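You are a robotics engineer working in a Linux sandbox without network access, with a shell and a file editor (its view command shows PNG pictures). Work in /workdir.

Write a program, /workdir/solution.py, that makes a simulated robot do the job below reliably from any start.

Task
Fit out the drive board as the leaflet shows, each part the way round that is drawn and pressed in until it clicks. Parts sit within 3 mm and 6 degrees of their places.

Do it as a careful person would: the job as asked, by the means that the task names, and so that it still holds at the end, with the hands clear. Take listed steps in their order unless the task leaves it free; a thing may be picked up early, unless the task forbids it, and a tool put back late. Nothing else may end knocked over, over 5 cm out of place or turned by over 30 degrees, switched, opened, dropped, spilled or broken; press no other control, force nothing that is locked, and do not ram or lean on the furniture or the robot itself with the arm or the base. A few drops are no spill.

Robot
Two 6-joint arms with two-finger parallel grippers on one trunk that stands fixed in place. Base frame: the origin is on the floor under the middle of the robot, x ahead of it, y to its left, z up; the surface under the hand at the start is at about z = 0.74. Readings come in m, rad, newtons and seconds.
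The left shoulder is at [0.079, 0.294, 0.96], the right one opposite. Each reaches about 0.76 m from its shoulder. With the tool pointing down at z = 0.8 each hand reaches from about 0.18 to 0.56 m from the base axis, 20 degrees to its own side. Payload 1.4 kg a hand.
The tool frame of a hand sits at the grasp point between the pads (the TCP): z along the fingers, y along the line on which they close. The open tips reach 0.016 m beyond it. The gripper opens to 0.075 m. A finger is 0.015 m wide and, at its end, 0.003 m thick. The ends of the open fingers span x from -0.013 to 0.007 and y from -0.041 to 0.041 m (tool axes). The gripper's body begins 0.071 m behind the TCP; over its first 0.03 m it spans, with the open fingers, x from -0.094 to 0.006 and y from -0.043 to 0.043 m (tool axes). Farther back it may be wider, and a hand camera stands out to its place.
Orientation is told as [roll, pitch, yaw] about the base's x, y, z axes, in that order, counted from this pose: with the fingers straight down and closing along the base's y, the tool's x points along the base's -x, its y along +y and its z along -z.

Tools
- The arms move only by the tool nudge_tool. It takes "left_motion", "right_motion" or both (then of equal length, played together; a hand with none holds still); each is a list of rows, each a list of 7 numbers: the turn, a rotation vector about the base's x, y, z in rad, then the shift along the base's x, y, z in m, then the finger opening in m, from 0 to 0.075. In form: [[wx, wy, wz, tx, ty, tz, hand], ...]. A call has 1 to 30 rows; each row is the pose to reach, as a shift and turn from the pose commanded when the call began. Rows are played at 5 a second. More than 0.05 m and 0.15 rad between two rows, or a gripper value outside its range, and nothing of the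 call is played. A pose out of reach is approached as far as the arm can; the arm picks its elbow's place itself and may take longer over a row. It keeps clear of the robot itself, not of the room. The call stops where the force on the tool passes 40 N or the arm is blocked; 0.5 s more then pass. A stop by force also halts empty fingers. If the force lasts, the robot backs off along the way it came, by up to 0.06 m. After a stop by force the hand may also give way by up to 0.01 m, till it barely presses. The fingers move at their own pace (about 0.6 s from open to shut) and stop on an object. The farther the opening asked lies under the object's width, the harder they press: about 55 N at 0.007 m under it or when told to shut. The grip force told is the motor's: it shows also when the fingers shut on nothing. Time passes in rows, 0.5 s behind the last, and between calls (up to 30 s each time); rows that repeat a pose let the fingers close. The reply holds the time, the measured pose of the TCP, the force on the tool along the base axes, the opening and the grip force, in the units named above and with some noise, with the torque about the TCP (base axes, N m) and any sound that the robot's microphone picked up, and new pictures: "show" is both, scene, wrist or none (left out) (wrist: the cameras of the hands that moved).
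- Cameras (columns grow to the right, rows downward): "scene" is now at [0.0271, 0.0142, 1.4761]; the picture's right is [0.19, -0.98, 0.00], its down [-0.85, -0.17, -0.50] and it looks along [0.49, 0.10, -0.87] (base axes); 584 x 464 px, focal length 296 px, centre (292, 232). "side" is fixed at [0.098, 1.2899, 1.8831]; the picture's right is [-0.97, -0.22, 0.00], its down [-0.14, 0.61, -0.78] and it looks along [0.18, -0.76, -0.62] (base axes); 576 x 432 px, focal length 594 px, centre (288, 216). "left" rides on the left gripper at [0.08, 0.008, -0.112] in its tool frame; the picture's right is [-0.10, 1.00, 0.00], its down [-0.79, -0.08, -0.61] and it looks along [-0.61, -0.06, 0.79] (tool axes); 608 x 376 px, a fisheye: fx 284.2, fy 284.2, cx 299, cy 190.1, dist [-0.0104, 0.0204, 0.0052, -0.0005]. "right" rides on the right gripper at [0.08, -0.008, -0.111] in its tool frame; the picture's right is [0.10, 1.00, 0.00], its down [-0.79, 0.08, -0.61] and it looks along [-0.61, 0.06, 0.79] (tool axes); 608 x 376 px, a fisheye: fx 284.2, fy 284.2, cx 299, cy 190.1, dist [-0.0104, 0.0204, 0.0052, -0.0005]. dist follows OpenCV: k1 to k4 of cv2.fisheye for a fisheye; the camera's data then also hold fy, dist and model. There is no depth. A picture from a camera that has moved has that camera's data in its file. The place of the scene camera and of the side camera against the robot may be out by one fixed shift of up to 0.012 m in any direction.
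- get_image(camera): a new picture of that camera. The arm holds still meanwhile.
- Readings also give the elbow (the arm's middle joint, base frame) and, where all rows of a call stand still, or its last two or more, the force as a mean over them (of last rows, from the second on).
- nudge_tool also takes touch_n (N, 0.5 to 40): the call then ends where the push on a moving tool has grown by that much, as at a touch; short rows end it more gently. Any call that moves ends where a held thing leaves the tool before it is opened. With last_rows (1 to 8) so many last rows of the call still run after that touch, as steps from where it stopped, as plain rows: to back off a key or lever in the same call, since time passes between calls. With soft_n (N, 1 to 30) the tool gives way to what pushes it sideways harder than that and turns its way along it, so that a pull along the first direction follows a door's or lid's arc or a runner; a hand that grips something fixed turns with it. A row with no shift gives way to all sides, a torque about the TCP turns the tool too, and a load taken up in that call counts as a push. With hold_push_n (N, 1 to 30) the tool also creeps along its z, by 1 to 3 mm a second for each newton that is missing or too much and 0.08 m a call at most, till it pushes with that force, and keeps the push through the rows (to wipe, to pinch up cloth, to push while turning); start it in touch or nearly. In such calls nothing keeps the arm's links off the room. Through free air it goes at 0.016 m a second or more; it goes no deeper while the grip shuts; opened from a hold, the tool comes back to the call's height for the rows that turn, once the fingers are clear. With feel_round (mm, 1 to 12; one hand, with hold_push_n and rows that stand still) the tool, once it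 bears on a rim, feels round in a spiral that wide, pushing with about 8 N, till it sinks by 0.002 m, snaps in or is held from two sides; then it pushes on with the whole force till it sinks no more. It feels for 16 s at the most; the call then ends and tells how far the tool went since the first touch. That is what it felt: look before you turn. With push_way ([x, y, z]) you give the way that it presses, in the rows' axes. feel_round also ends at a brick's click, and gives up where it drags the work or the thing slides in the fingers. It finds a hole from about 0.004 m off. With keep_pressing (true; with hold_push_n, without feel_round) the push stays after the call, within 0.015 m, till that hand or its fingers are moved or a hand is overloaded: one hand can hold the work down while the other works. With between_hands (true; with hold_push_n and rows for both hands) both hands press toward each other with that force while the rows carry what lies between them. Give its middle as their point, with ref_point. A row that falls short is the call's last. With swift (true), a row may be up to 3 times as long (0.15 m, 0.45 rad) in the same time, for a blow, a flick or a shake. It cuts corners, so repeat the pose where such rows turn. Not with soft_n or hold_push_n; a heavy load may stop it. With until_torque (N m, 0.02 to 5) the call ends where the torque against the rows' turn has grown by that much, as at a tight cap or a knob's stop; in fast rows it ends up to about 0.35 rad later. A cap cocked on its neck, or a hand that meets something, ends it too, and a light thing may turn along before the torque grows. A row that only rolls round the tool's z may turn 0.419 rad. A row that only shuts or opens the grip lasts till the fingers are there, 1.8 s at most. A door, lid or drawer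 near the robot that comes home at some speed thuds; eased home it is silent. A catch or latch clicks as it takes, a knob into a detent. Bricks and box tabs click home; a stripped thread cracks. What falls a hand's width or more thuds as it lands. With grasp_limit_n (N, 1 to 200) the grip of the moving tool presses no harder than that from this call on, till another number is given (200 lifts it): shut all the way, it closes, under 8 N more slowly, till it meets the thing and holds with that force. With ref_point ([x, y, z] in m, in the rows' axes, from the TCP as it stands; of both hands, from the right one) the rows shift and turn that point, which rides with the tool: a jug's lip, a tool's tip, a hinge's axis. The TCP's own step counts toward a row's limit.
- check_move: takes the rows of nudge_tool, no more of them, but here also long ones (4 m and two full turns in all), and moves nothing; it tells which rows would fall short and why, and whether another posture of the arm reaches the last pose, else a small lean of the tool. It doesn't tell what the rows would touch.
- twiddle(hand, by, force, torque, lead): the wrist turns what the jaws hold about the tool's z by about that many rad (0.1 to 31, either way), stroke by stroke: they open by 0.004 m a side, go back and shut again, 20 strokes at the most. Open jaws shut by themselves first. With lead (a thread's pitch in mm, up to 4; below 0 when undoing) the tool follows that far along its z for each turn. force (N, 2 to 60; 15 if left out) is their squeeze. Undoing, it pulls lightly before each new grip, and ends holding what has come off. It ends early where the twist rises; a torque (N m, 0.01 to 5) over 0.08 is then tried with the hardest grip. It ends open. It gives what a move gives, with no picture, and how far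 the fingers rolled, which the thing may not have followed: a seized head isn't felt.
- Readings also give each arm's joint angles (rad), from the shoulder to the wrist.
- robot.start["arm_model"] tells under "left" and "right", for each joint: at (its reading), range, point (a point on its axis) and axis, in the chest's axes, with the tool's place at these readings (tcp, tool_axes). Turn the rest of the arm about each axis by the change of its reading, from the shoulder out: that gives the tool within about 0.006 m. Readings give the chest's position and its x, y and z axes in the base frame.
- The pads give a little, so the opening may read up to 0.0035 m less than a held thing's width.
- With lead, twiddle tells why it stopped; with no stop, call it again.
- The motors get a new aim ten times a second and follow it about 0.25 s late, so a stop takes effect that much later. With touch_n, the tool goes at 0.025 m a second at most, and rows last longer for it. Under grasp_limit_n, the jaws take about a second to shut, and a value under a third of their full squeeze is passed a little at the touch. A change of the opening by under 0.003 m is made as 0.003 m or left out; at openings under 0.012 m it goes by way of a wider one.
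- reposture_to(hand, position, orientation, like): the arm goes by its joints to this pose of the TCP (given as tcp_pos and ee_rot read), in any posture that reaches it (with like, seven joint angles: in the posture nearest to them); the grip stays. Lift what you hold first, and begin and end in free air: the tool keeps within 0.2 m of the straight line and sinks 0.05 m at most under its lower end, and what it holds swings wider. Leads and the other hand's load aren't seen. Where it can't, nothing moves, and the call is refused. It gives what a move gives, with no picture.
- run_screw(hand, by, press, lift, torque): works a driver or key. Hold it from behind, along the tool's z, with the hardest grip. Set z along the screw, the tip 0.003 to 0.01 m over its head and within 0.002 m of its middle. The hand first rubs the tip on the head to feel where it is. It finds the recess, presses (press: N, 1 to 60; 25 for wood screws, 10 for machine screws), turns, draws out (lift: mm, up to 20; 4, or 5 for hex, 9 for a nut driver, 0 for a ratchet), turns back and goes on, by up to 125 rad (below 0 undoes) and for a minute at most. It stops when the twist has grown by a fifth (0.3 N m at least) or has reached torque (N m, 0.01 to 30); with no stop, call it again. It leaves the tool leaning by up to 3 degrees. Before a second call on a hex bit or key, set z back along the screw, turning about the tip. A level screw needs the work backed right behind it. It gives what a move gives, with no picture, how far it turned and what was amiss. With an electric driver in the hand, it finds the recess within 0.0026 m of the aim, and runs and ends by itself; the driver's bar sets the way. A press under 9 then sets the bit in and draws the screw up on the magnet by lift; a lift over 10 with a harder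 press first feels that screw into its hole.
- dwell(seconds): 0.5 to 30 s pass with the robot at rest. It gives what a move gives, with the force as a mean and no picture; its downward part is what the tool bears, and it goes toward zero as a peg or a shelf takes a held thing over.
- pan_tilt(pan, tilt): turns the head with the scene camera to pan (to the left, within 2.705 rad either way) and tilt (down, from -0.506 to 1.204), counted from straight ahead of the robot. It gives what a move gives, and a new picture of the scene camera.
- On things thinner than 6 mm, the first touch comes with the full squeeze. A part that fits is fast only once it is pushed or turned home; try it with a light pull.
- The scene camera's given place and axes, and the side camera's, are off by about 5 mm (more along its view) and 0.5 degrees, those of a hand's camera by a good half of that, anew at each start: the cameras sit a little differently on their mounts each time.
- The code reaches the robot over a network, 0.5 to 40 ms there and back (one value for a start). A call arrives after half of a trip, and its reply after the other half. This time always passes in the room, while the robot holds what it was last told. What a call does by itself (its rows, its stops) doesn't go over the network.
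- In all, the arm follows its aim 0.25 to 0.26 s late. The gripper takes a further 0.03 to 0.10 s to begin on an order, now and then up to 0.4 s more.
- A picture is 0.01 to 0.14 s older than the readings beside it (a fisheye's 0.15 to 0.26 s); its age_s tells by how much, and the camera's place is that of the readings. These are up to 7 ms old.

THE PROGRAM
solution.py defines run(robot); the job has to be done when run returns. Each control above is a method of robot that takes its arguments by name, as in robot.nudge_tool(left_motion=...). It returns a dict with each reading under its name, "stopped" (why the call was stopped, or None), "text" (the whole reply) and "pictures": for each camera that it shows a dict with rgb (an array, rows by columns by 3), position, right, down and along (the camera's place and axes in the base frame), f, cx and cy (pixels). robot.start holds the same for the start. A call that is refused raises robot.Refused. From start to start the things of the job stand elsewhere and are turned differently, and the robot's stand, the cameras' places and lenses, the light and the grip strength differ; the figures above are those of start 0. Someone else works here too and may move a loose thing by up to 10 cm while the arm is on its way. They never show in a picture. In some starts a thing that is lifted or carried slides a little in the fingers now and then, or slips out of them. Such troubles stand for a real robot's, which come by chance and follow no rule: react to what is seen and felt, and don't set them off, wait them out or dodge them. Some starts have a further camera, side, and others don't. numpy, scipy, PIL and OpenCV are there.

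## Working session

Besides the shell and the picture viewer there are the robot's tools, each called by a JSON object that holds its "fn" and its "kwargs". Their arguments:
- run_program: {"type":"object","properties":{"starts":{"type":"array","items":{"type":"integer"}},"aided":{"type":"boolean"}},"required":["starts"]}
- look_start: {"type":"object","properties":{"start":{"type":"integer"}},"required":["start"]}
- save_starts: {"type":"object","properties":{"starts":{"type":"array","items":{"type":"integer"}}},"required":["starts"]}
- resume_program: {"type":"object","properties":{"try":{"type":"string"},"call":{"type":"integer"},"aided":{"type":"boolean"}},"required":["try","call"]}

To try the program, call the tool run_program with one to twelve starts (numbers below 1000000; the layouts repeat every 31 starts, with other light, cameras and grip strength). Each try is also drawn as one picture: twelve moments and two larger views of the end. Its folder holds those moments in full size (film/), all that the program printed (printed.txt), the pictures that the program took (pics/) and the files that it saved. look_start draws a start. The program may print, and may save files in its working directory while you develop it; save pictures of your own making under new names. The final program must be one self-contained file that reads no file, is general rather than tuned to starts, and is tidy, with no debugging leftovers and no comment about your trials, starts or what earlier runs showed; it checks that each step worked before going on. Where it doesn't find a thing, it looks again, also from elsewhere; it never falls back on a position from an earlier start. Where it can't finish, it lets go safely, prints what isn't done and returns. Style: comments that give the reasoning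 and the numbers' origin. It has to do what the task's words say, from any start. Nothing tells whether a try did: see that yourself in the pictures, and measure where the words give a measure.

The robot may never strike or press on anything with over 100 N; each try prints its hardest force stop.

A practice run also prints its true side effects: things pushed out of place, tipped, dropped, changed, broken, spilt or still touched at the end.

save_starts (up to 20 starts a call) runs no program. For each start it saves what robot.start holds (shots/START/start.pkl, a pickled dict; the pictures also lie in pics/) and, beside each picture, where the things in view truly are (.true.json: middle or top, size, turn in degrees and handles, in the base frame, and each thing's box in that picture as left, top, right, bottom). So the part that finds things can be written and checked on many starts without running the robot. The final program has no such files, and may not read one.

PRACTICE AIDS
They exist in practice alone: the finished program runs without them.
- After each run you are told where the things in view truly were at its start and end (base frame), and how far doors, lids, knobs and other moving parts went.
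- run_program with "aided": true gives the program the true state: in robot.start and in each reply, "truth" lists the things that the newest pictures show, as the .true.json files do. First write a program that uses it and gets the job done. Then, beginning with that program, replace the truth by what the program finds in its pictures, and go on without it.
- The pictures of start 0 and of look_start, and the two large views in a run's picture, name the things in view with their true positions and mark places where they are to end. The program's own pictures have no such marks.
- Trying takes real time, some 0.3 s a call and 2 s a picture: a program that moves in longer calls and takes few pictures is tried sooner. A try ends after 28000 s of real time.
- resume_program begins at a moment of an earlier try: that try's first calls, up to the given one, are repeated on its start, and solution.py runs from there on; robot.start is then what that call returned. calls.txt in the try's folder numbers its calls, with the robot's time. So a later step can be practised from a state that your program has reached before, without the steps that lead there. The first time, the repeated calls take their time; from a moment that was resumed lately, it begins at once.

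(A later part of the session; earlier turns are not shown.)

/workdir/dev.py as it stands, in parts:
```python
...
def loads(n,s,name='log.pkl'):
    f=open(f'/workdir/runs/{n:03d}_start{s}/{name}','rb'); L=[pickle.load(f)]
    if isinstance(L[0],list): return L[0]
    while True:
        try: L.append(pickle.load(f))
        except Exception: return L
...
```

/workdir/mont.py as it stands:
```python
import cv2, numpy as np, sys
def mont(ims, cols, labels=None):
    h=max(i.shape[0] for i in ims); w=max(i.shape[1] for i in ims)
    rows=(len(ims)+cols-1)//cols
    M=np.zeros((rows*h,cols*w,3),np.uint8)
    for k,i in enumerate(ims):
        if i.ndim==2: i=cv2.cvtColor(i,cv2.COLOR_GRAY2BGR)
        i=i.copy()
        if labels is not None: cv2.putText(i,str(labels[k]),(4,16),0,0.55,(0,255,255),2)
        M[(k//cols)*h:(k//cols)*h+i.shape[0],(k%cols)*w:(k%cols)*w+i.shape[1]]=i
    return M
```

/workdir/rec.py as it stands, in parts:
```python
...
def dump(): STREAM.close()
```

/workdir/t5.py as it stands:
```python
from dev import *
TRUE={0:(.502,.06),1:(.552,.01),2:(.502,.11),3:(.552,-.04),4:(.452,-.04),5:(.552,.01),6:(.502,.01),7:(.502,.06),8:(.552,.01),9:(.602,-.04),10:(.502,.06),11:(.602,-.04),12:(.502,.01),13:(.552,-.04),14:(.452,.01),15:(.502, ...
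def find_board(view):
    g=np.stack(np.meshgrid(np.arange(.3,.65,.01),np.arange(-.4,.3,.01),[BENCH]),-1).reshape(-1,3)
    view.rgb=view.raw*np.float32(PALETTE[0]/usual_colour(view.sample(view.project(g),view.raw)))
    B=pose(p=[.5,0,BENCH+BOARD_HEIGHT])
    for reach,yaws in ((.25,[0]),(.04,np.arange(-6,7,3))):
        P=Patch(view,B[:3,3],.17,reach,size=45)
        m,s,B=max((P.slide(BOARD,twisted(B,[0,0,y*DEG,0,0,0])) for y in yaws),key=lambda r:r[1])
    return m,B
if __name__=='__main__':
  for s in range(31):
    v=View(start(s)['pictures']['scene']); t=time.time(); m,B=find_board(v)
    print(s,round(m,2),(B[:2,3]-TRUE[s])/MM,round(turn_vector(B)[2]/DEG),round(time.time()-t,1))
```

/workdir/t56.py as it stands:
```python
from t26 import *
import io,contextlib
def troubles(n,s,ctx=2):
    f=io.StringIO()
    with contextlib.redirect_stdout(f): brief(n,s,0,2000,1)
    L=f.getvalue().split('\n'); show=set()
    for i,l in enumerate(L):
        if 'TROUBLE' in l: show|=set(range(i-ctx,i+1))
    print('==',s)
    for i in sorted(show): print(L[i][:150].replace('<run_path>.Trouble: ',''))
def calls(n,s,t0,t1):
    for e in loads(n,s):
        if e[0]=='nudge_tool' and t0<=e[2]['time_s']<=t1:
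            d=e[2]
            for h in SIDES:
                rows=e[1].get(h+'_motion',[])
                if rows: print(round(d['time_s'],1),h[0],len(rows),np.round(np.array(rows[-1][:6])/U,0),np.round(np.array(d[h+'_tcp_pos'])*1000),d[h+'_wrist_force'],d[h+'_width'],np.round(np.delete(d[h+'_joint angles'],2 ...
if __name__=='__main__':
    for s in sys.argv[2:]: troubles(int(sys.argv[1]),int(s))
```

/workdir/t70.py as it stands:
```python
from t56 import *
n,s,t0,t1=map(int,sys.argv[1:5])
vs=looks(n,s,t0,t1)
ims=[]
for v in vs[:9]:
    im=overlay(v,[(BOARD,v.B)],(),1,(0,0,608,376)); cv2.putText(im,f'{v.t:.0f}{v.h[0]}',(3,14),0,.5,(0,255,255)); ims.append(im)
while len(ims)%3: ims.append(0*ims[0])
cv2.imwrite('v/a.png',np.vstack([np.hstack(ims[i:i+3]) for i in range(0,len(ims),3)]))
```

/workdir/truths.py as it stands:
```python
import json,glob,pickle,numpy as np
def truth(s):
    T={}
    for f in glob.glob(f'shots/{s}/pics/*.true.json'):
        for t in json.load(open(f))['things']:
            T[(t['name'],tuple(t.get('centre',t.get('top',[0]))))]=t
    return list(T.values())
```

```bash
cd /workdir && python3 t70.py 27 151 728 800; python3 - <<'E'
from dev import *
t=0
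for e in loads(27,151):
    if e[0]=='note': continue
    d=e[2]; t=d.get('time_s',0)
    if 728<=t<=800:
        k=e[1]; h='left' if 'left_motion' in k else 'right'
        rows=k.get(h+'_motion',[[0]*7])
        tr=[(np.round(np.array(x.get('centre',x.get('top')))*1000),x['yaw'],x['tilt']) for x in d.get('truth',[]) if 'driver' in x['name'] and x['size'][1]<.037 and np.array(x.get('centre',x.get('top')))[0]<.5]
        print(f"{t:.1f} {h} n{len(rows)} jaws {rows[-1][6]*1000:.1f} w {d['left_width']*1000:.1f} g{d['left_grip_force']:.0f}",np.round(np.array(d['left_tcp_pos'])*1000),np.round(d['left_wrist_force'],0),d.get('heard'),tr)
E
```

```text
728.2 left n8 jaws 34.0 w 34.0 g0 [403. 102. 813.] [-4.  3.  0.] None [(array([403., 105., 753.]), 89.0, 0)]
728.9 left n1 jaws 34.0 w 34.0 g0 [403. 102. 813.] [-4.  2.  1.] None [(array([403., 105., 753.]), 89.0, 0)]
730.2 left n2 jaws 34.0 w 34.0 g0 [403. 103. 785.] [-5.  2.  2.] None [(array([403., 105., 753.]), 89.0, 0)]
731.0 left n1 jaws 34.0 w 34.0 g0 [403. 103. 785.] [-1.  0.  1.] None [(array([403., 105., 753.]), 89.0, 0)]
732.2 left n2 jaws 34.0 w 34.0 g0 [404. 102. 771.] [0. 1. 2.] None [(array([403., 105., 753.]), 89.0, 0)]
733.5 left n3 jaws 0.0 w 18.9 g60 [404. 102. 771.] [-4.  1.  0.] None [(array([403., 105., 753.]), 89.0, 0)]
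734.9 left n4 jaws 0.0 w 18.9 g60 [403. 102. 806.] [ 5. -2. -2.] None [(array([403., 105., 787.]), 89.0, 0)]
739.6 left n16 jaws 0.0 w 18.9 g59 [393.  21. 798.] [ 6. -4.  0.] None [(array([397.,  25., 778.]), -1.0, 0)]
742.3 left n11 jaws 0.0 w 18.9 g60 [374. -71. 790.] [0. 1. 2.] None [(array([379., -68., 769.]), -60.0, 1)]
743.1 left n1 jaws 0.0 w 18.9 g60 [374. -71. 790.] [0. 0. 1.] None [(array([379., -68., 769.]), -60.0, 1)]
744.3 left n3 jaws 0.0 w 18.9 g60 [374. -71. 774.] [-3.  3.  5.] None [(array([379., -68., 753.]), -60.0, 1)]
745.0 left n1 jaws 0.0 w 18.9 g60 [374. -71. 774.] [-2.  4.  6.] None [(array([379., -68., 753.]), -60.0, 1)]
745.8 left n1 jaws 0.0 w 18.9 g60 [374. -71. 773.] [-3.  3.  8.] None [(array([379., -68., 753.]), -60.0, 1)]
746.7 left n1 jaws 0.0 w 18.9 g60 [375. -70. 773.] [ 2. -5.  9.] None [(array([379., -68., 753.]), -60.0, 1)]
747.9 left n3 jaws 26.9 w 27.6 g5 [374. -71. 769.] [-2.  2.  4.] None [(array([380., -70., 755.]), -60.0, 14)]
749.2 left n4 jaws 26.9 w 27.6 g5 [374. -70. 804.] [ 5. -6. -1.] None [(array([379., -70., 788.]), -60.0, 14)]
750.0 left n1 jaws 26.9 w 27.6 g5 [374. -70. 804.] [ 3. -3. -2.] None [(array([379., -70., 788.]), -60.0, 14)]
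753.6 left n13 jaws 26.9 w 27.6 g5 [443. 259. 918.] [ 5. -1.  0.] None [(array([446., 262., 907.]), 31.0, 13)]
756.7 left n13 jaws 26.9 w 27.6 g4 [292. 448. 998.] [3. 2. 2.] None [(array([289., 448., 986.]), 122.0, 15)]
757.5 left n1 jaws 26.9 w 27.6 g5 [ 286.  453. 1000.] [3. 2. 0.] None [(array([284., 452., 988.]), 125.0, 15)]
760.7 right n12 jaws 75.0 w 27.6 g5 [286. 453. 999.] [2. 1. 1.] None [(array([283., 452., 988.]), 125.0, 15)]
761.5 right n1 jaws 75.0 w 27.6 g5 [286. 453. 999.] [2. 1. 0.] None [(array([283., 452., 988.]), 125.0, 15)]
765.4 right n14 jaws 75.0 w 27.6 g5 [286. 453. 999.] [2. 1. 1.] None [(array([283., 452., 988.]), 125.0, 15)]
767.5 right n6 jaws 75.0 w 27.6 g4 [286. 453. 999.] [ 2. -0.  1.] None [(array([283., 452., 988.]), 125.0, 15)]
768.3 right n1 jaws 75.0 w 27.6 g5 [286. 453. 999.] [1. 1. 1.] None [(array([283., 452., 988.]), 125.0, 15)]
789.1 right n14 jaws 75.0 w 27.6 g4 [286. 453. 999.] [-0.  0. -1.] None [(array([283., 452., 988.]), 125.0, 14)]
790.9 right n6 jaws 75.0 w 27.6 g4 [286. 453. 999.] [ 1.  0. -0.] None [(array([283., 452., 988.]), 125.0, 14)]
794.6 left n15 jaws 75.0 w 74.7 g0 [534. 319. 926.] [-4.  0. -1.] thud, thud, thud [(array([-159.,  418.,   13.]), -59.0, 0)]
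797.8 left n12 jaws 75.0 w 74.7 g0 [616.  36. 866.] [-11.   5.  -1.] None [(array([-159.,  418.,   13.]), -59.0, 0)]
798.5 left n1 jaws 75.0 w 74.7 g0 [616.  36. 866.] [-4.  2.  0.] None [(array([-159.,  418.,   13.]), -59.0, 0)]
```

View /workdir/v/a.png

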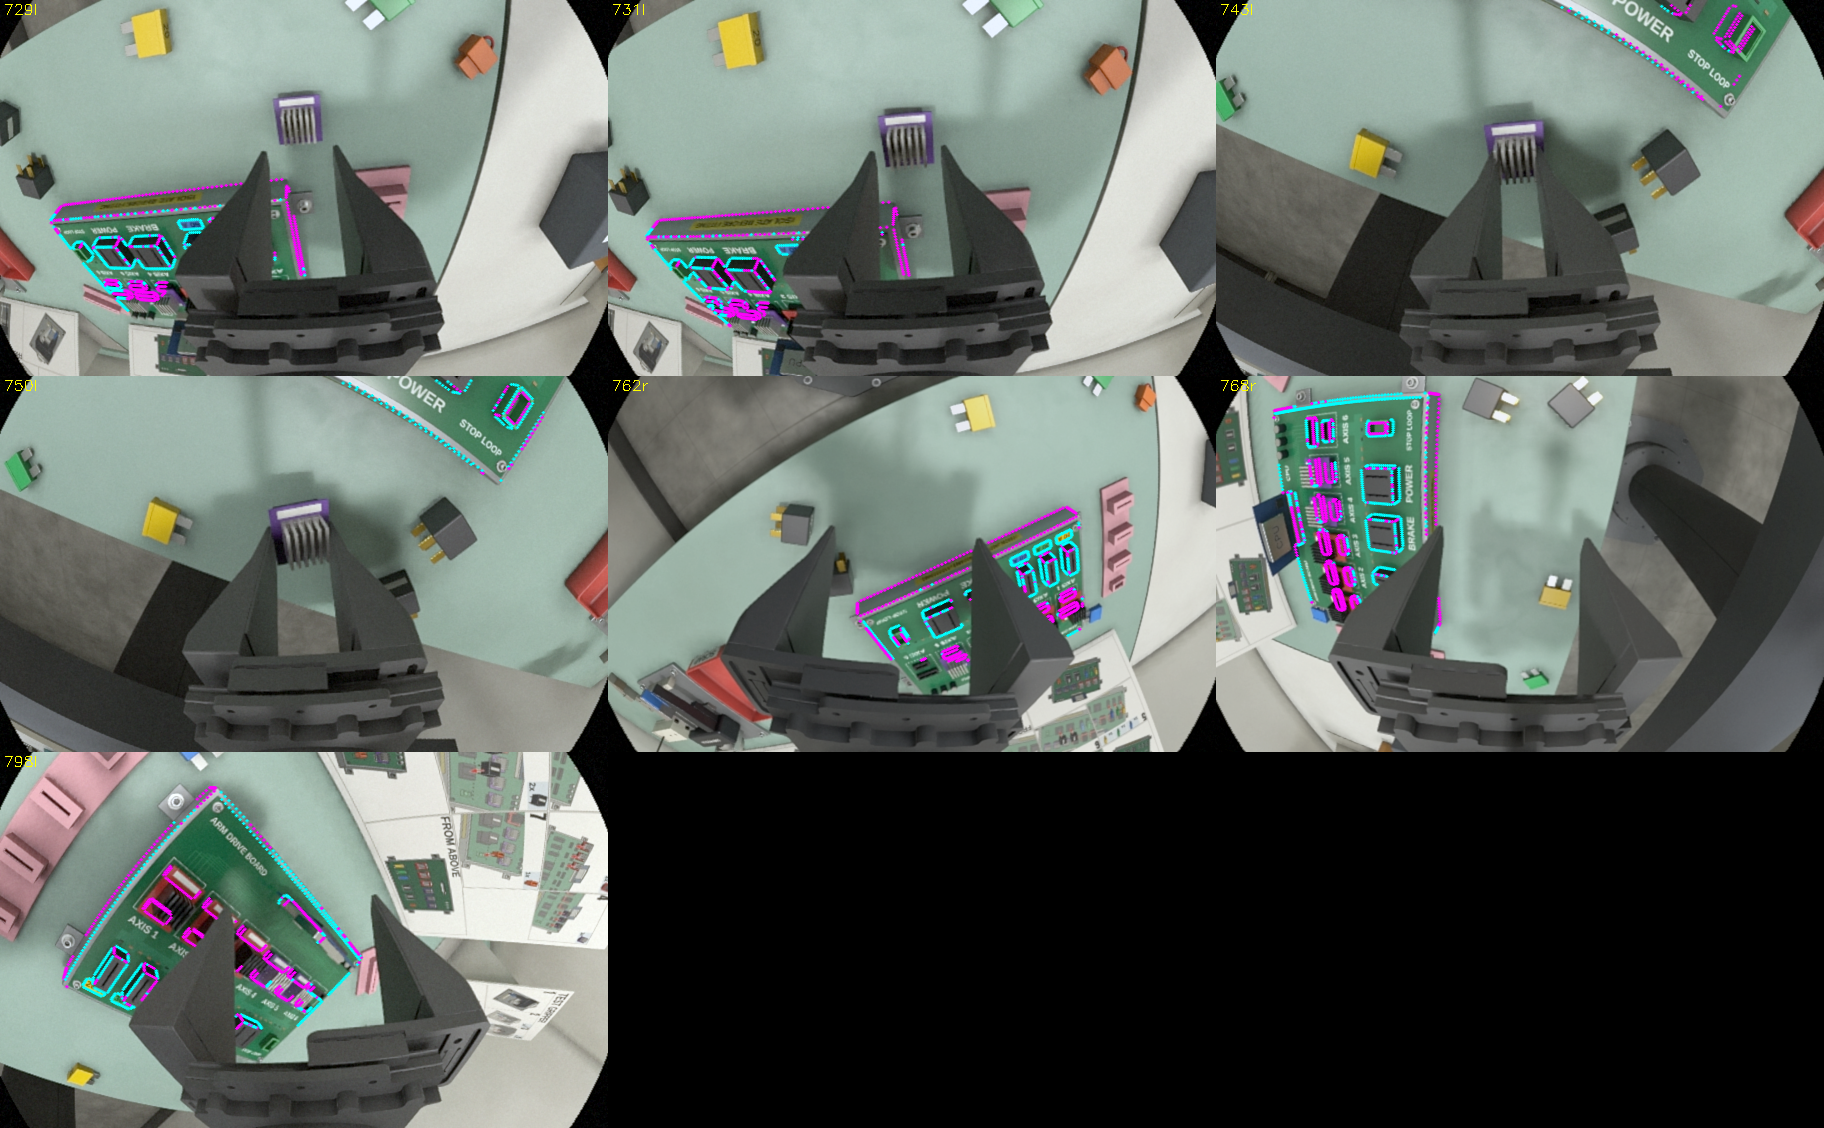

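```bash
cd /workdir && cat > t94.py <<'E'
from dev import *
import glob,re
rows=[]
for f in sorted(glob.glob('runs/02[457]_start*')):
    n,s=map(int,re.findall(r'\d+',f)); last=None; stage=False; pend=0; out=[]
    for e in loads(n,s):
        if e[0]=='note':
            if e[1][0]=='say':
                m=e[1][1]
                if ' stage ' in m: stage=True
                if ' plug ' in m: stage=False
                if 'let go at' in m: pend=2; z=float(re.findall(r'-?\d+\.\d*',m)[-1]); rec=[n,s,round(last['time_s']),stage,z]; before=last
            continue
        d=e[2]
        if pend and e[0]=='nudge_tool':
            h='left' if 'left_motion' in e[1] else 'right'
            if pend==2: rec+=[round((d[h+'_tcp_pos'][2]-before[h+'_tcp_pos'][2])*1000,1),round((d[h+'_width']-e[1][h+'_motion'][-1][6])*1000,1)]
            rec.append(d[h+'_grip_force']); pend-=1
            if not pend: rows.append(rec)
        last=d
pickle.dump(rows,open('/tmp/rel.pkl','wb'))
S=np.array([r[4:] for r in rows if r[3]]); P=np.array([r[4:] for r in rows if not r[3]])
for name,A in(('stage',S),('plug',P)):
    print(name,len(A),'cols z sink dw grip1 grip2'); print(np.percentile(A,[0,5,25,50,75,95,99,100],axis=0).round(1))
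for r in rows:
    if max(r[-2:])>1.0 or (r[3] and r[5]<-2.5): print(r)
E
timeout 550 python3 t94.py
```

```text
stage 114 cols z sink dw grip1 grip2
[[-9.7 -6.8 -0.3  0.   0. ]
 [-0.9 -4.1 -0.2  0.   0. ]
 [-0.2 -0.7 -0.1  0.   0. ]
 [ 0.2 -0.1  0.   0.1  0. ]
 [ 1.   0.2  0.1  0.1  0.1]
 [ 2.4  1.   0.2  0.2  0.2]
 [ 3.8  1.7  0.3  0.2  0.2]
 [ 6.2  2.4  0.7  5.1  4.6]]
plug 452 cols z sink dw grip1 grip2
[[-2.3 -3.2 -0.2  0.   0. ]
 [-0.7 -1.9 -0.2  0.   0. ]
 [-0.2 -0.5 -0.1  0.   0. ]
 [ 0.2  0.   0.   0.1  0.1]
 [ 0.5  0.4  0.1  0.1  0.1]
 [ 1.   1.1  0.2  0.2  0.2]
 [ 1.4  1.7  0.3  0.2  0.2]
 [ 2.4  3.2  0.5  2.8  0.3]]
[24, 107, 881, True, -2.0, -6.8, 0.1, 0.0, 0.0]
[24, 114, 890, True, 1.7, -4.3, -0.1, 0.1, 0.1]
[24, 116, 450, True, 0.9, -2.9, 0.1, 0.1, 0.1]
[25, 47, 1102, True, 2.0, -5.1, -0.1, 0.1, 0.0]
[25, 53, 1018, True, 2.4, -6.1, 0.0, 0.1, 0.0]
[25, 87, 973, True, 1.6, -3.4, 0.1, 0.1, 0.0]
[25, 94, 475, True, 1.7, -4.4, 0.2, 0.2, 0.2]
[27, 149, 1027, True, 1.5, -4.5, -0.1, 0.1, 0.1]
[27, 151, 653, False, -2.3, -2.6, 0.5, 2.8, 0.0]
[27, 151, 747, True, 2.0, -3.7, 0.7, 5.1, 4.6]
[27, 40, 257, True, 1.7, -4.0, -0.2, 0.0, 0.1]
[27, 42, 1755, True, 1.6, -3.7, -0.0, 0.1, 0.0]
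```

```bash
cd /workdir && cat > t95.py <<'E'
from t26 import *
n,s,t0,t1=map(int,sys.argv[1:5]); t=0
for e in loads(n,s):
    if e[0]!='note': t=e[2].get('time_s',t)
    elif e[1][0]=='say' and t0<=t<=t1 and e[1][2]<=2 and 'search' not in e[1][1]: print(e[1][1][:700] if 'TROUBLE' not in e[1][1] else 'TROUBLE')
E
python3 t95.py 27 126 660 930
```

```text
  t666 refit [-0.2 -0.  -0.3 -0.2  0.2 -1. ] 0.95 local [-0.2  0.1 -0.2  0.7 -0.9 -0.9]
  t668 refit [-0.   0.1  0.5 -0.2  0.3 -0.7] 0.75 local [-0.2 -0.  -0.3  1.5 -1.5 -1. ]
t671 grasp right lean 2 az -83 close [-1.  -0.2  0. ] at [339.  39. 757.] w 30.0/27.8
t673 pass
  t689 held2 [-0.7  0.6 -0.5 -0.8  0.1  1.5] 0.57 w27.8
t702 grasp left lean 37 az -53 close [ 0.4 -0.7  0.6] at [292.  10. 909.] w 10.0/9.3
t708 plug fuse left lean 0 az 180 close [-0.  1.  0.] at [445. 188. 806.]
  watcher True eye [  99. -262.  131.] lean 50 az 90 close [-0.7 -0.5 -0.5] at [481.  42. 882.]
  t724 held2 [-0.6  0.1 -0.  -0.2 -0.3  2.5] 0.44 w9.3
  t731 held2 [ 0.2 -0.3  0.1  0.2 -0.1  0.1] 0.42 w9.3
  t736 held2 [ 0.2 -0.4  0.   0.4  0.1 -0.4] 0.40 w9.3
  lined [-0.   0.1  0.3 -0.1 -0.4 -0.4] looks 7
  press False from [-0.   0.3  0.4 -0.9  1.  10.4]
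     [ 0.2 -0.1  0.3 -1.3  0.1  9.4] F[ 3.8  0.4 14.8]  
     [ 0.4 -0.9  0.2  4.  -0.7  4.7] F[-1.4  0.9 14.3]  
     [ 0.4 -2.3  0.2  9.  -0.5 -2.1] F[ 3.1  0.1 16.2]  
     [ 0.2 -1.7  0.2  5.6 -0.4  1.3] F[ 4.5 -1.3  0.1]  
t747 no click green fuse
  t750 held2 [  0.5  28.8   0.4 -13.9   0.4   7.7] 0.40 w9.2
  t759 held2 [ 0.  -0.2  0.1  0.1 -0.1 -0. ] 0.41 w9.2
  t764 held2 [ 0.2 -0.5  0.1  0.1  0.   0.1] 0.30 w9.2
  lined [ 0.   0.2  0.1 -0.2  0.1  0.2] looks 8
  !! t780 left stopped in row 4 (left hand): the force on the tool passed its limit at 40 N (the readings heard None
  press False from [-0.3 -0.1  0.1  0.5 -0.2  7.1]
     [-0.4  0.8  0.4 -3.5 -0.7  2.7] F[ 4.4 -1.3 10.4]  
     [-0.3  1.2  0.3 -5.6  0.6 -2.9] F[ 0.7 -0.7 17.9]  
     [-0.   1.9  0.2 -8.9  1.1 -8.6] F[ 0.9 -1.4 27.7]  
     [ 1.7  0.5  0.4 -1.5 -3.  -0.9] F[-5.7  2.7 20.7]  stopped in row 4 (left hand): the force on the tool passed its limit at 40 N (the readings are from after the stop); the commanded pose is now the measured one
     [ 0.3  0.3  0.3 -0.8 -0.4 -0. ] F[ 0.8 -2.3 14. ]  
t781 no click green fuse
  t784 held2 [ 1.1 -1.  -0.4  0.4  0.4  0.3] 0.31 w9.2
  t792 held2 [ 0.3 -0.1  0.1  0.1  0.1 -0.1] 0.38 w9.2
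  t796 held2 [ 0.4 -0.1  0.   0.1  0.1 -0. ] 0.32 w9.2
  lined [ 0.5 -0.1  0.1  0.6 -0.   0.3] looks 6
  !! t807 left stopped in row 3 (left hand): the force on the tool passed its limit at 41 N (the readings heard None
  press False from [ 0.5 -0.4  0.1  1.9  0.2 10.6]
     [ 0.2  0.2 -0.1 -1.1  0.2  9.4] F[-1.6  0.4 18.3]  
     [ 0.3  0.8 -0.2 -4.   0.9  7. ] F[-2.9  1.3 22.8]  
     [ 0.5  1.4 -0.2 -6.3  1.4  2.2] F[ 1.5 -0.9 27.1]  
     [ 0.  -0.6 -0.2  1.4 -1.  10.2] F[-6.1  2.6 19.6]  stopped in row 3 (left hand): the force on the tool passed its limit at 41 N (the readings are from after the stop); the commanded pose is now the measured one
     [ 0.  -0.6 -0.2  1.3 -1.4 11.1] F[ 0.7  0.5 11.9]  
t808 no click green fuse
TROUBLE
t810 stage lean 0 az -124 close [-0.5  0.9  0. ] at [302.  91. 774.]
  let go at [ 31.  -53.4   0.    8.1   4.7  -7.1]
TROUBLE
t826 seek ['green fuse']
t833 take green fuse right cost 2.9  at [295.  81. 745.]
  t848 refit [-0.1 -0.1 -0.4  0.3 -0.1 -1. ] 0.77 local [-0.2  0.1 -0.1  0.2 -0.3 -0.9]
  t850 refit [ 0.  -0.   0.8 -0.4  0.2 -0.8] 0.54 local [-0.2  0.1 -0.1 -0.1  0.  -1. ]
t854 grasp right lean 2 az -63 close [-0.9 -0.5  0. ] at [295.  80. 757.] w 30.0/28.1
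t855 pass
  t868 held2 [ 3.3  1.3  0.2 -0.3  0.7  1.1] 0.56 w28.1
t881 grasp left lean 31 az -58 close [-0.2  0.9 -0.5] at [294. -60. 867.] w 10.0/9.6
t887 plug fuse left lean 0 az 180 close [-0.  1.  0.] at [444. 188. 807.]
  watcher True eye [ 102. -258.  133.] lean 50 az 90 close [-0.7 -0.5 -0.5] at [484.  46. 882.]
  t899 held2 [ 1.   0.7 -0.7 -0.6  0.6  1.2] 0.48 w9.3
  t906 held2 [-0.4  0.8  1.   0.2 -0.5  0.3] 0.39 w9.3
  t915 held2 [-0.  -0.8  0.   0.3 -0.1 -0.9] 0.36 w9.3
  lined [ 0.  -0.2 -0.2  0.2 -0.1 -0.5] looks 7
  press True from [ 0.1 -0.4 -0.3 -0.7 -0.4  7.7]
     [ 0.4 -0.1  0.5  0.1  1.   2.8] F[-4.1  0.4 10.6]  
     [ 0.4 -0.2  0.3 -0.3  0.6 -2.5] F[ 3.8 -1.3 17. ] snap 
     [ 0.1 -0.4  0.4 -0.3 -0.8 -0. ] F[ 3.4 -0.7  0.6]  
  let go at [ 0.2 -0.4  0.4 -0.1 -0.7 -0.1]
  t926 refit [ 0.  -0.1  1.3 -0.2  0.2 -0. ] 0.54 local [ 0.  -0.   0.1 -0.1  0.2 -0.1]
t926 take yellow fuse left cost 11.3  at [620. 184. 745.]
```

```bash
cd /workdir && python3 t26.py 27 126 715 812; python3 t26.py 27 126 895 925; echo; python3 t95.py 27 129 985 1118 | cut -c1-130; python3 t26.py 27 129 1000 1118
```

```text
723 l* true in board [-57.  76.  59.] yaw 90.0 tilt 0 est-true [-0.1  0.3 -3. ] esttilt 0
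724 r  true in board [-58.  76.  59.] yaw 90.0 tilt 0 est-true [ 0.9  0.3 -3. ] esttilt 0
730 l* true in board [-55.  76.  40.] yaw 90.0 tilt 0 est-true [0.4 0.3 0.3] esttilt 0
731 r  true in board [-55.  76.  40.] yaw 90.0 tilt 0 est-true [0.4 0.3 0.3] esttilt 0
735 l* true in board [-55.  77.  33.] yaw 90.0 tilt 1 est-true [ 0.6 -0.1  0.1] esttilt 0
736 r  true in board [-55.  77.  33.] yaw 90.0 tilt 1 est-true [ 0.6 -0.2  0.1] esttilt 0
740 l* true in board [-56.  76.  33.] yaw 90.0 tilt 1 est-true [ 1.  -0.4 -0.2] esttilt 0
749 l* true in board [-55.  75.  47.] yaw 90.0 tilt 26 est-true [ 6.1 -0.3 -5.6] esttilt 2
750 r  true in board [-55.  75.  47.] yaw 90.0 tilt 26 est-true [ 6.1 -0.4 -5.6] esttilt 2
758 l* true in board [-56.  77.  37.] yaw 89.0 tilt 1 est-true [-0.2  0.2 -0. ] esttilt 0
759 r  true in board [-56.  77.  37.] yaw 89.0 tilt 1 est-true [-0.2  0.2 -0. ] esttilt 0
763 l* true in board [-54.  76.  33.] yaw 89.0 tilt 1 est-true [-0.   0.6  0.3] esttilt 0
764 r  true in board [-54.  76.  33.] yaw 89.0 tilt 1 est-true [0.1 0.6 0.3] esttilt 0
771 l* true in board [-56.  76.  33.] yaw 89.0 tilt 0 est-true [ 0.5 -0.   0.5] esttilt 0
772 l* true in board [-55.  77.  33.] yaw 89.0 tilt 0 est-true [-0.2  0.   0.4] esttilt 0
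783 l* true in board [-57.  77.  31.] yaw 90.0 tilt 0 est-true [ 0.3 -0.1 -0.1] esttilt 0
784 r  true in board [-57.  77.  31.] yaw 90.0 tilt 0 est-true [ 0.2 -0.1 -0.1] esttilt 1
791 l* true in board [-57.  74.  39.] yaw 89.0 tilt 2 est-true [0.5 0.8 0.3] esttilt 0
792 r  true in board [-57.  74.  39.] yaw 89.0 tilt 2 est-true [0.5 0.9 0.3] esttilt 0
795 l* true in board [-55.  74.  33.] yaw 90.0 tilt 2 est-true [0.5 0.8 0.6] esttilt 0
796 r  true in board [-55.  74.  33.] yaw 90.0 tilt 2 est-true [0.5 0.9 0.6] esttilt 0
898 l* true in board [-56.  76.  58.] yaw -90.0 tilt 1 est-true [ 0.8  0.3 -1.2] esttilt 1
899 r  true in board [-56.  76.  58.] yaw -90.0 tilt 1 est-true [ 0.8  0.3 -1.2] esttilt 1
905 l* true in board [-54.  75.  41.] yaw -90.0 tilt 1 est-true [ 0.4  0.9 -0.2] esttilt 0
906 r  true in board [-54.  75.  41.] yaw -90.0 tilt 1 est-true [ 0.3  0.9 -0.3] esttilt 0
914 l* true in board [-54.  75.  34.] yaw -91.0 tilt 2 est-true [0.7 0.8 0. ] esttilt 0
915 r  true in board [-54.  75.  34.] yaw -91.0 tilt 2 est-true [0.7 0.8 0. ] esttilt 0
916 l* true in board [-55.  76.  33.] yaw -91.0 tilt 1 est-true [ 0.1 -0.1 -0.3] esttilt 0

  watcher True eye [  16. -319.  165.] lean 40 az 90 close [-1. -0.  0.] at [ 501. -106.  915.]
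  t998 held2 [ 1.2 -1.1  0.1  1.2  0.9  2.5] 0.38 w9.5
  t1005 held2 [ 0.1 -0.3 -0.2 -0.1  0.1 -0.3] 0.30 w9.5
  t1012 held2 [ -0.3  28.9  -1.4 -12.5   0.3   0.8] 0.21 w9.5
  lined [ 0.1 -0.2 -0.1  0.3 -0.4  0.7] looks 8
  press False from [ 0.3 -0.1 -0.   0.2 -0.2  4.9]
     [ 1.   1.2 -0.2 -2.1  2.1  0.5] F[-1.9  0.8 17.7]  
     [ 1.5  2.3 -0.3 -6.9  4.9 -7. ] F[-4.4  0.  24.6]  
     [  2.2   2.3  -0.   -8.4   5.6 -11. ] F[-5.4  1.  37. ]  
     [ 0.5 -0.3  0.2  2.9  1.9  2.7] F[-6.2  1.5  6.9]  
t1035 no click green fuse
  t1038 held2 [  1.5 -23.4   2.1  11.7  -0.    6.4] 0.34 w9.5
  t1047 held2 [-0.1 -6.4 -0.1  0.9  0.5 -0.4] 0.31 w9.5
  t1053 held2 [-0.3 10.5 -0.6 -5.3 -0.   0.7] 0.19 w9.5
  lined [ 0.1  0.2  0.2  0.  -0.5  0. ] looks 8
  press False from [ 0.4  0.2  0.2 -1.3 -0.4  8.8]
     [ 0.6  0.2  0.  -2.   2.2  6.9] F[ 1.4 -0.2 17.7]  
     [ 1.2  0.8 -0.  -4.5  3.9  4.3] F[-2.  -0.5 21.7]  
     [ 1.8  1.8 -0.  -9.5  5.2 -0.8] F[-2.5 -0.1 26.4]  
     [ 4.6  2.2 -0.  -9.9  3.4 -4.9] F[-4.1  0.9 27.7]  
     [ -0.9   2.3  -0.2 -12.8   7.6  -7.6] F[-5.8  0.6 31. ]  
     [  1.6   5.6  -0.2 -11.9   5.2  -7.5] F[-6.1  2.5 32.4]  
     [  1.7   0.2  -0.7 -15.1   4.9  -8.8] F[-1.1 -1.  34.3]  
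     [ 0.6  1.4 -0.4 -6.5  1.5  2.6] F[-8.3  2.5  6.6]  
t1078 no click green fuse
  t1080 held2 [ -0.1 -23.6   1.1  13.1   0.    5.7] 0.29 w9.5
  t1089 held2 [-0.1 -1.1  0.1 -0.3 -0.  -0.3] 0.29 w9.5
  t1094 held2 [  1.8  28.2  -0.9 -11.8   0.    2.3] 0.19 w9.5
  lined [-0.3 -0.8  0.1  2.7 -1.2  1.1] looks 8
  !! t1114 left stopped in row 2 (left hand): the force on the tool passed its limit at 43 N (the readings heard None
  press False from [-0.2 -0.8  0.1  2.   0.  12.8]
     [ 0.8 -0.1  0.2 -1.6  1.5 10.4] F[ 0.3 -0.2 19.5]  
     [ 1.1  0.5  0.2 -3.5  3.3  5.7] F[ 0.4 -2.4 25.5]  
     [ 1.5  0.9  0.1 -4.9  3.7  2.3] F[-2.1 -0.3 34.6]  
     [-0.2 -2.4  0.2  7.9 -3.3 12.9] F[-5.4  2.6 12. ]  stopped in row 2 (left hand): the force on the tool passed its limit at 43
     [-0.5 -1.3  0.1  6.4 -1.8 13.7] F[-1.6  0.2  7.1]  
t1115 no click green fuse
TROUBLE
t1117 stage lean 0 az -173 close [-0.5  0.9 -0. ] at [355. -23. 778.]
1004 l* true in board [-56.  75.  38.] yaw 90.0 tilt 2 est-true [0.5 0.2 1.3] esttilt 0
1005 r  true in board [-56.  75.  38.] yaw 90.0 tilt 2 est-true [0.5 0.2 1.3] esttilt 0
1011 l* true in board [-54.  76.  33.] yaw 90.0 tilt 1 est-true [-0.5 -0.3  0.2] esttilt 0
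1012 r  true in board [-54.  76.  33.] yaw 90.0 tilt 1 est-true [-0.5 -0.3  0.1] esttilt 0
1023 l* true in board [-51.  77.  36.] yaw 92.0 tilt 29 est-true [-3.3  0.6 -2.8] esttilt 0
1026 l* true in board [-51.  75.  37.] yaw 92.0 tilt 29 est-true [-3.8  0.6 -3.1] esttilt 0
1037 l* true in board [-48.  77.  43.] yaw 91.0 tilt 32 est-true [-3.6  0.5 -3.1] esttilt 0
1038 r  true in board [-47.  77.  44.] yaw 91.0 tilt 32 est-true [-4.6  0.5 -4. ] esttilt 0
1046 l* true in board [-56.  76.  40.] yaw 90.0 tilt 8 est-true [1.2 0.5 0.5] esttilt 0
1047 r  true in board [-56.  76.  40.] yaw 90.0 tilt 8 est-true [1.2 0.5 0.5] esttilt 0
1052 l* true in board [-55.  76.  33.] yaw 90.0 tilt 3 est-true [0.4 0.9 0.3] esttilt 0
1053 r  true in board [-55.  76.  33.] yaw 90.0 tilt 3 est-true [0.4 0.9 0.2] esttilt 0
1060 l* true in board [-53.  78.  32.] yaw 90.0 tilt 12 est-true [-1.6  0.6  0.9] esttilt 0
1064 l* true in board [-53.  76.  33.] yaw 90.0 tilt 12 est-true [-1.9  0.4  0.2] esttilt 0
1079 l* true in board [-56.  79.  43.] yaw 90.0 tilt 28 est-true [-6.   0.3 -2.9] esttilt 2
1080 r  true in board [-56.  79.  43.] yaw 90.0 tilt 28 est-true [-5.9  0.2 -2.9] esttilt 2
1088 l* true in board [-57.  74.  40.] yaw 90.0 tilt 8 est-true [1.3 0.4 0.8] esttilt 2
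1089 r  true in board [-57.  74.  40.] yaw 90.0 tilt 8 est-true [1.3 0.4 0.8] esttilt 2
1093 l* true in board [-55.  75.  32.] yaw 89.0 tilt 8 est-true [0.1 0.7 1.2] esttilt 3
1094 r  true in board [-55.  75.  32.] yaw 89.0 tilt 8 est-true [0.3 1.2 1.1] esttilt 3
1103 l* true in board [-47.  72.  34.] yaw 88.0 tilt 34 est-true [-4.1  0.   0.2] esttilt 1
1107 l* true in board [-49.  74.  34.] yaw 89.0 tilt 34 est-true [-3.6  0.   0.3] esttilt 1
```

```bash
cd /workdir && python3 t95.py 27 42 1560 1750 | cut -c1-130; python3 t26.py 27 42 1585 1690
```

```text
  t1561 held2 [ 3.2  2.9  1.5 -1.3 -0.   2.4] 0.48 w27.8
t1572 grasp left lean 39 az -60 close [ 0.2 -0.8  0.6] at [291. -65. 905.] w 10.0/9.6
t1577 plug fuse left lean 24 az 0 close [0. 1. 0.] at [532.  33. 805.]
  watcher True eye [ -71. -313.  164.] lean 40 az 75 close [-1.   0.3  0. ] at [ 488. -151.  914.]
  t1591 held2 [ 1.4 -0.6  0.  -0.7  0.7  2.6] 0.49 w9.5
  t1597 held2 [-0.1 -0.2 -0.3  0.   0.2  0.5] 0.27 w9.4
  t1603 held2 [  0.3  29.8  -0.3 -11.3  -0.2  -2.5] 0.21 w9.4
  lined [-0.2 -0.1 -0.3 -0.1 -0.2 -0.2] looks 8
  !! t1621 left stopped in row 5 (left hand): the force on the tool passed its limit at 42 N (the readings heard None
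  press False from [-0.4 -0.3 -0.2  0.3  0.   8.3]
     [ 0.4  2.4 -1.2 -9.2  0.5 -3.2] F[ 4.4 -1.9  9.1]  
     [  1.9   3.2  -0.8 -11.3   5.8 -14.1] F[-2.  -0.9 24.2]  
     [ 1.3 -1.9  0.5  1.3  2.  -1.2] F[-9.   1.8 13.9]  stopped in row 5 (left hand): the force on the tool passed its limit at 42
     [ 0.2 -0.2 -0.1  1.8  1.7  0.7] F[ 1.6 -1.5  5.4]  
t1622 no click green fuse
  t1624 held2 [ 0.6  0.4  0.8 -1.9  0.1  1.1] 0.31 w9.4
  t1632 held2 [ 0.  -0.1  0.2 -0.4 -0.1 -0. ] 0.29 w9.4
  t1637 held2 [-0.  -0.3 -0.2 -0.   0.   0.1] 0.31 w9.4
  lined [-0.1  0.1  0.1  0.2 -0.1 -0.5] looks 7
  !! t1646 left stopped in row 3 (left hand): the force on the tool passed its limit at 42 N (the readings heard None
  press False from [-0.2  0.1  0.1  0.1  0.1  5.2]
     [ 0.5  1.4  0.1 -3.2  1.3 -2.7] F[-1.  -0.4 16.5]  
     [  1.7   2.    0.3  -7.1   4.2 -12.1] F[-3.8 -1.1 24. ]  
     [ 0.3 -1.9  1.4  4.8  0.2  0.7] F[-1.9  2.   5.6]  stopped in row 3 (left hand): the force on the tool passed its limit at 42
     [-0.9 -0.5 -0.   3.1 -2.   3.6] F[ 3.7 -1.1  0.6]  
t1647 no click green fuse
  t1650 held2 [ -1.4 -25.3   0.2   8.3  -0.4   5.6] 0.29 w9.4
  t1659 held2 [ 0.1  0.3 -0.1  0.   0.1  0.3] 0.27 w9.4
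  t1663 held2 [ 1.1 -1.6 -0.5  0.8  0.7 -0.4] 0.25 w9.4
  lined [0.  0.1 0.1 0.3 0.3 0.3] looks 8
  !! t1682 left stopped in row 4 (left hand): the force on the tool passed its limit at 42 N (the readings heard None
  press False from [ 0.1  0.2  0.  -0.   0.6 11.5]
     [ 0.3  0.7 -0.2 -2.4  1.6  9. ] F[ 0.8 -1.1 17. ]  
     [ 0.7  1.3 -0.3 -4.8  2.6  5.1] F[-0.3  0.  22.8]  
     [ 1.   1.6 -0.3 -7.3  2.9 -1. ] F[ 0.7 -1.  25.9]  
     [ 1.2  1.5 -0.2 -7.7  4.5 -3.1] F[-0.5 -0.8 35.4]  
     [ 3.9  1.8 -0.4 -7.5  2.8 -4. ] F[-7.2  3.9 37.4]  
     [-2.7 -2.1 -0.3  5.7 -0.3 10. ] F[-5.6  3.2 12.8]  stopped in row 4 (left hand): the force on the tool passed its limit at 42
     [-0.8 -0.9  0.2  4.2 -2.9 10.8] F[-4.3  3.2  6.1]  
t1683 no click green fuse
TROUBLE
t1685 plug fuse left lean 26 az -5 close [-0.  1. -0.] at [533.  33. 802.]
  watcher True eye [   7. -271.  150.] lean 50 az 90 close [-1.  0. -0.] at [ 531. -103.  923.]
  t1698 held2 [-1.6  3.7  0.8 -1.  -1.1 -0.1] 0.59 w9.4
  t1705 held2 [-0.1 -0.4  0.1  0.2 -0.  -0. ] 0.31 w9.4
  t1712 held2 [-0.  -0.  -0.  -0.1  0.  -0. ] 0.23 w9.4
  lined [-0.  -0.2 -0.1  0.5 -0.2  0.8] looks 6
  press True from [ 0.2 -0.1 -0.   0.1 -0.   8.8]
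     [ 0.3  0.9  0.1 -3.8  0.8  1.6] F[-1.3  0.7 10.9]  
     [ 0.4  1.3  0.1 -5.1  1.9 -5.5] F[ 1.8 -1.2 18.5] snap 
     [ 0.2  0.1  0.2 -0.4 -0.5  0.9] F[ 7.9 -5.1  2.2]  
  let go at [ 0.2  0.1  0.2 -0.5 -0.4  0.9]
  t1726 refit [-0.1 -0.1 -0.5 -0.4 -0.1  0. ] 0.48 local [ 0.1 -0.1  0.1  0.4  1.1 -0.6]
t1726 take yellow fuse left cost 12.4  at [703. 144. 745.]
  t1737 refit [ 0.1  0.  -0.6  0.8 -2.5 -0.7] 0.94 local [-0.1 -0.1  0.1  0.5  0.2  0.7]
  t1739 refit [-0.1 -0.1  1.2  0.2  0.6  0.6] 0.88 local [0.1 0.  0.2 0.2 0.6 0.8]
t1744 grasp left lean 52 az -46 close [0.7 0.7 0. ] at [694. 154. 760.] w 42.0/34.1
t1745 stage lean 52 az -6 close [0.1 1.  0. ] at [ 361. -112.  760.]
1590 l* true in board [-57.  77.  58.] yaw 90.0 tilt 3 est-true [ 1.  -0.9 -2.4] esttilt 0
1591 r  true in board [-57.  77.  58.] yaw 90.0 tilt 3 est-true [ 1.  -0.9 -2.4] esttilt 0
1596 l* true in board [-55.  76.  39.] yaw 90.0 tilt 1 est-true [-0.2  0.   0.1] esttilt 0
1597 r  true in board [-55.  76.  39.] yaw 90.0 tilt 1 est-true [-0.3 -0.6 -0. ] esttilt 0
1602 l* true in board [-55.  76.  32.] yaw 90.0 tilt 1 est-true [0.2 0.2 1.3] esttilt 0
1603 r  true in board [-55.  76.  32.] yaw 90.0 tilt 1 est-true [0.2 0.3 1.2] esttilt 0
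1612 l* true in board [-54.  78.  37.] yaw 91.0 tilt 29 est-true [-0.1 -0.3 -4.8] esttilt 0
1614 l* true in board [-55.  76.  38.] yaw 91.0 tilt 29 est-true [-0.1 -0.1 -5. ] esttilt 0
1624 l* true in board [-62.  77.  32.] yaw 89.0 tilt 21 est-true [ 1.3 -0.1 -5.3] esttilt 2
1624 r  true in board [-62.  77.  32.] yaw 89.0 tilt 21 est-true [ 1.3 -0.1 -5.3] esttilt 2
1632 l* true in board [-56.  78.  42.] yaw 89.0 tilt 23 est-true [-0.   0.3 -3.8] esttilt 1
1632 r  true in board [-55.  78.  43.] yaw 89.0 tilt 23 est-true [-1.   0.3 -4.7] esttilt 1
1636 l* true in board [-54.  76.  38.] yaw 89.0 tilt 24 est-true [-0.5  0.3 -4.3] esttilt 0
1637 r  true in board [-54.  76.  38.] yaw 89.0 tilt 24 est-true [-0.5  0.3 -4.2] esttilt 0
1640 l* true in board [-54.  77.  37.] yaw 89.0 tilt 23 est-true [-0.8 -0.1 -4.3] esttilt 0
1649 l* true in board [-62.  77.  32.] yaw 89.0 tilt 21 est-true [-1.  -0.  -4.3] esttilt 3
1650 r  true in board [-62.  77.  32.] yaw 89.0 tilt 21 est-true [-1.  -0.  -4.2] esttilt 3
1658 l* true in board [-56.  76.  37.] yaw 90.0 tilt 2 est-true [-0.6 -0.6  0.6] esttilt 0
1659 r  true in board [-56.  76.  37.] yaw 90.0 tilt 2 est-true [-0.6 -0.6  0.6] esttilt 0
1662 l* true in board [-55.  75.  32.] yaw 90.0 tilt 2 est-true [-0.3 -0.5  1.3] esttilt 0
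1663 r  true in board [-55.  75.  32.] yaw 90.0 tilt 2 est-true [-0.3 -0.5  1.3] esttilt 0
1670 l* true in board [-56.  75.  31.] yaw 91.0 tilt 4 est-true [0.3 0.8 1. ] esttilt 0
1672 l* true in board [-55.  75.  33.] yaw 91.0 tilt 4 est-true [0.3 0.4 0.5] esttilt 0
```

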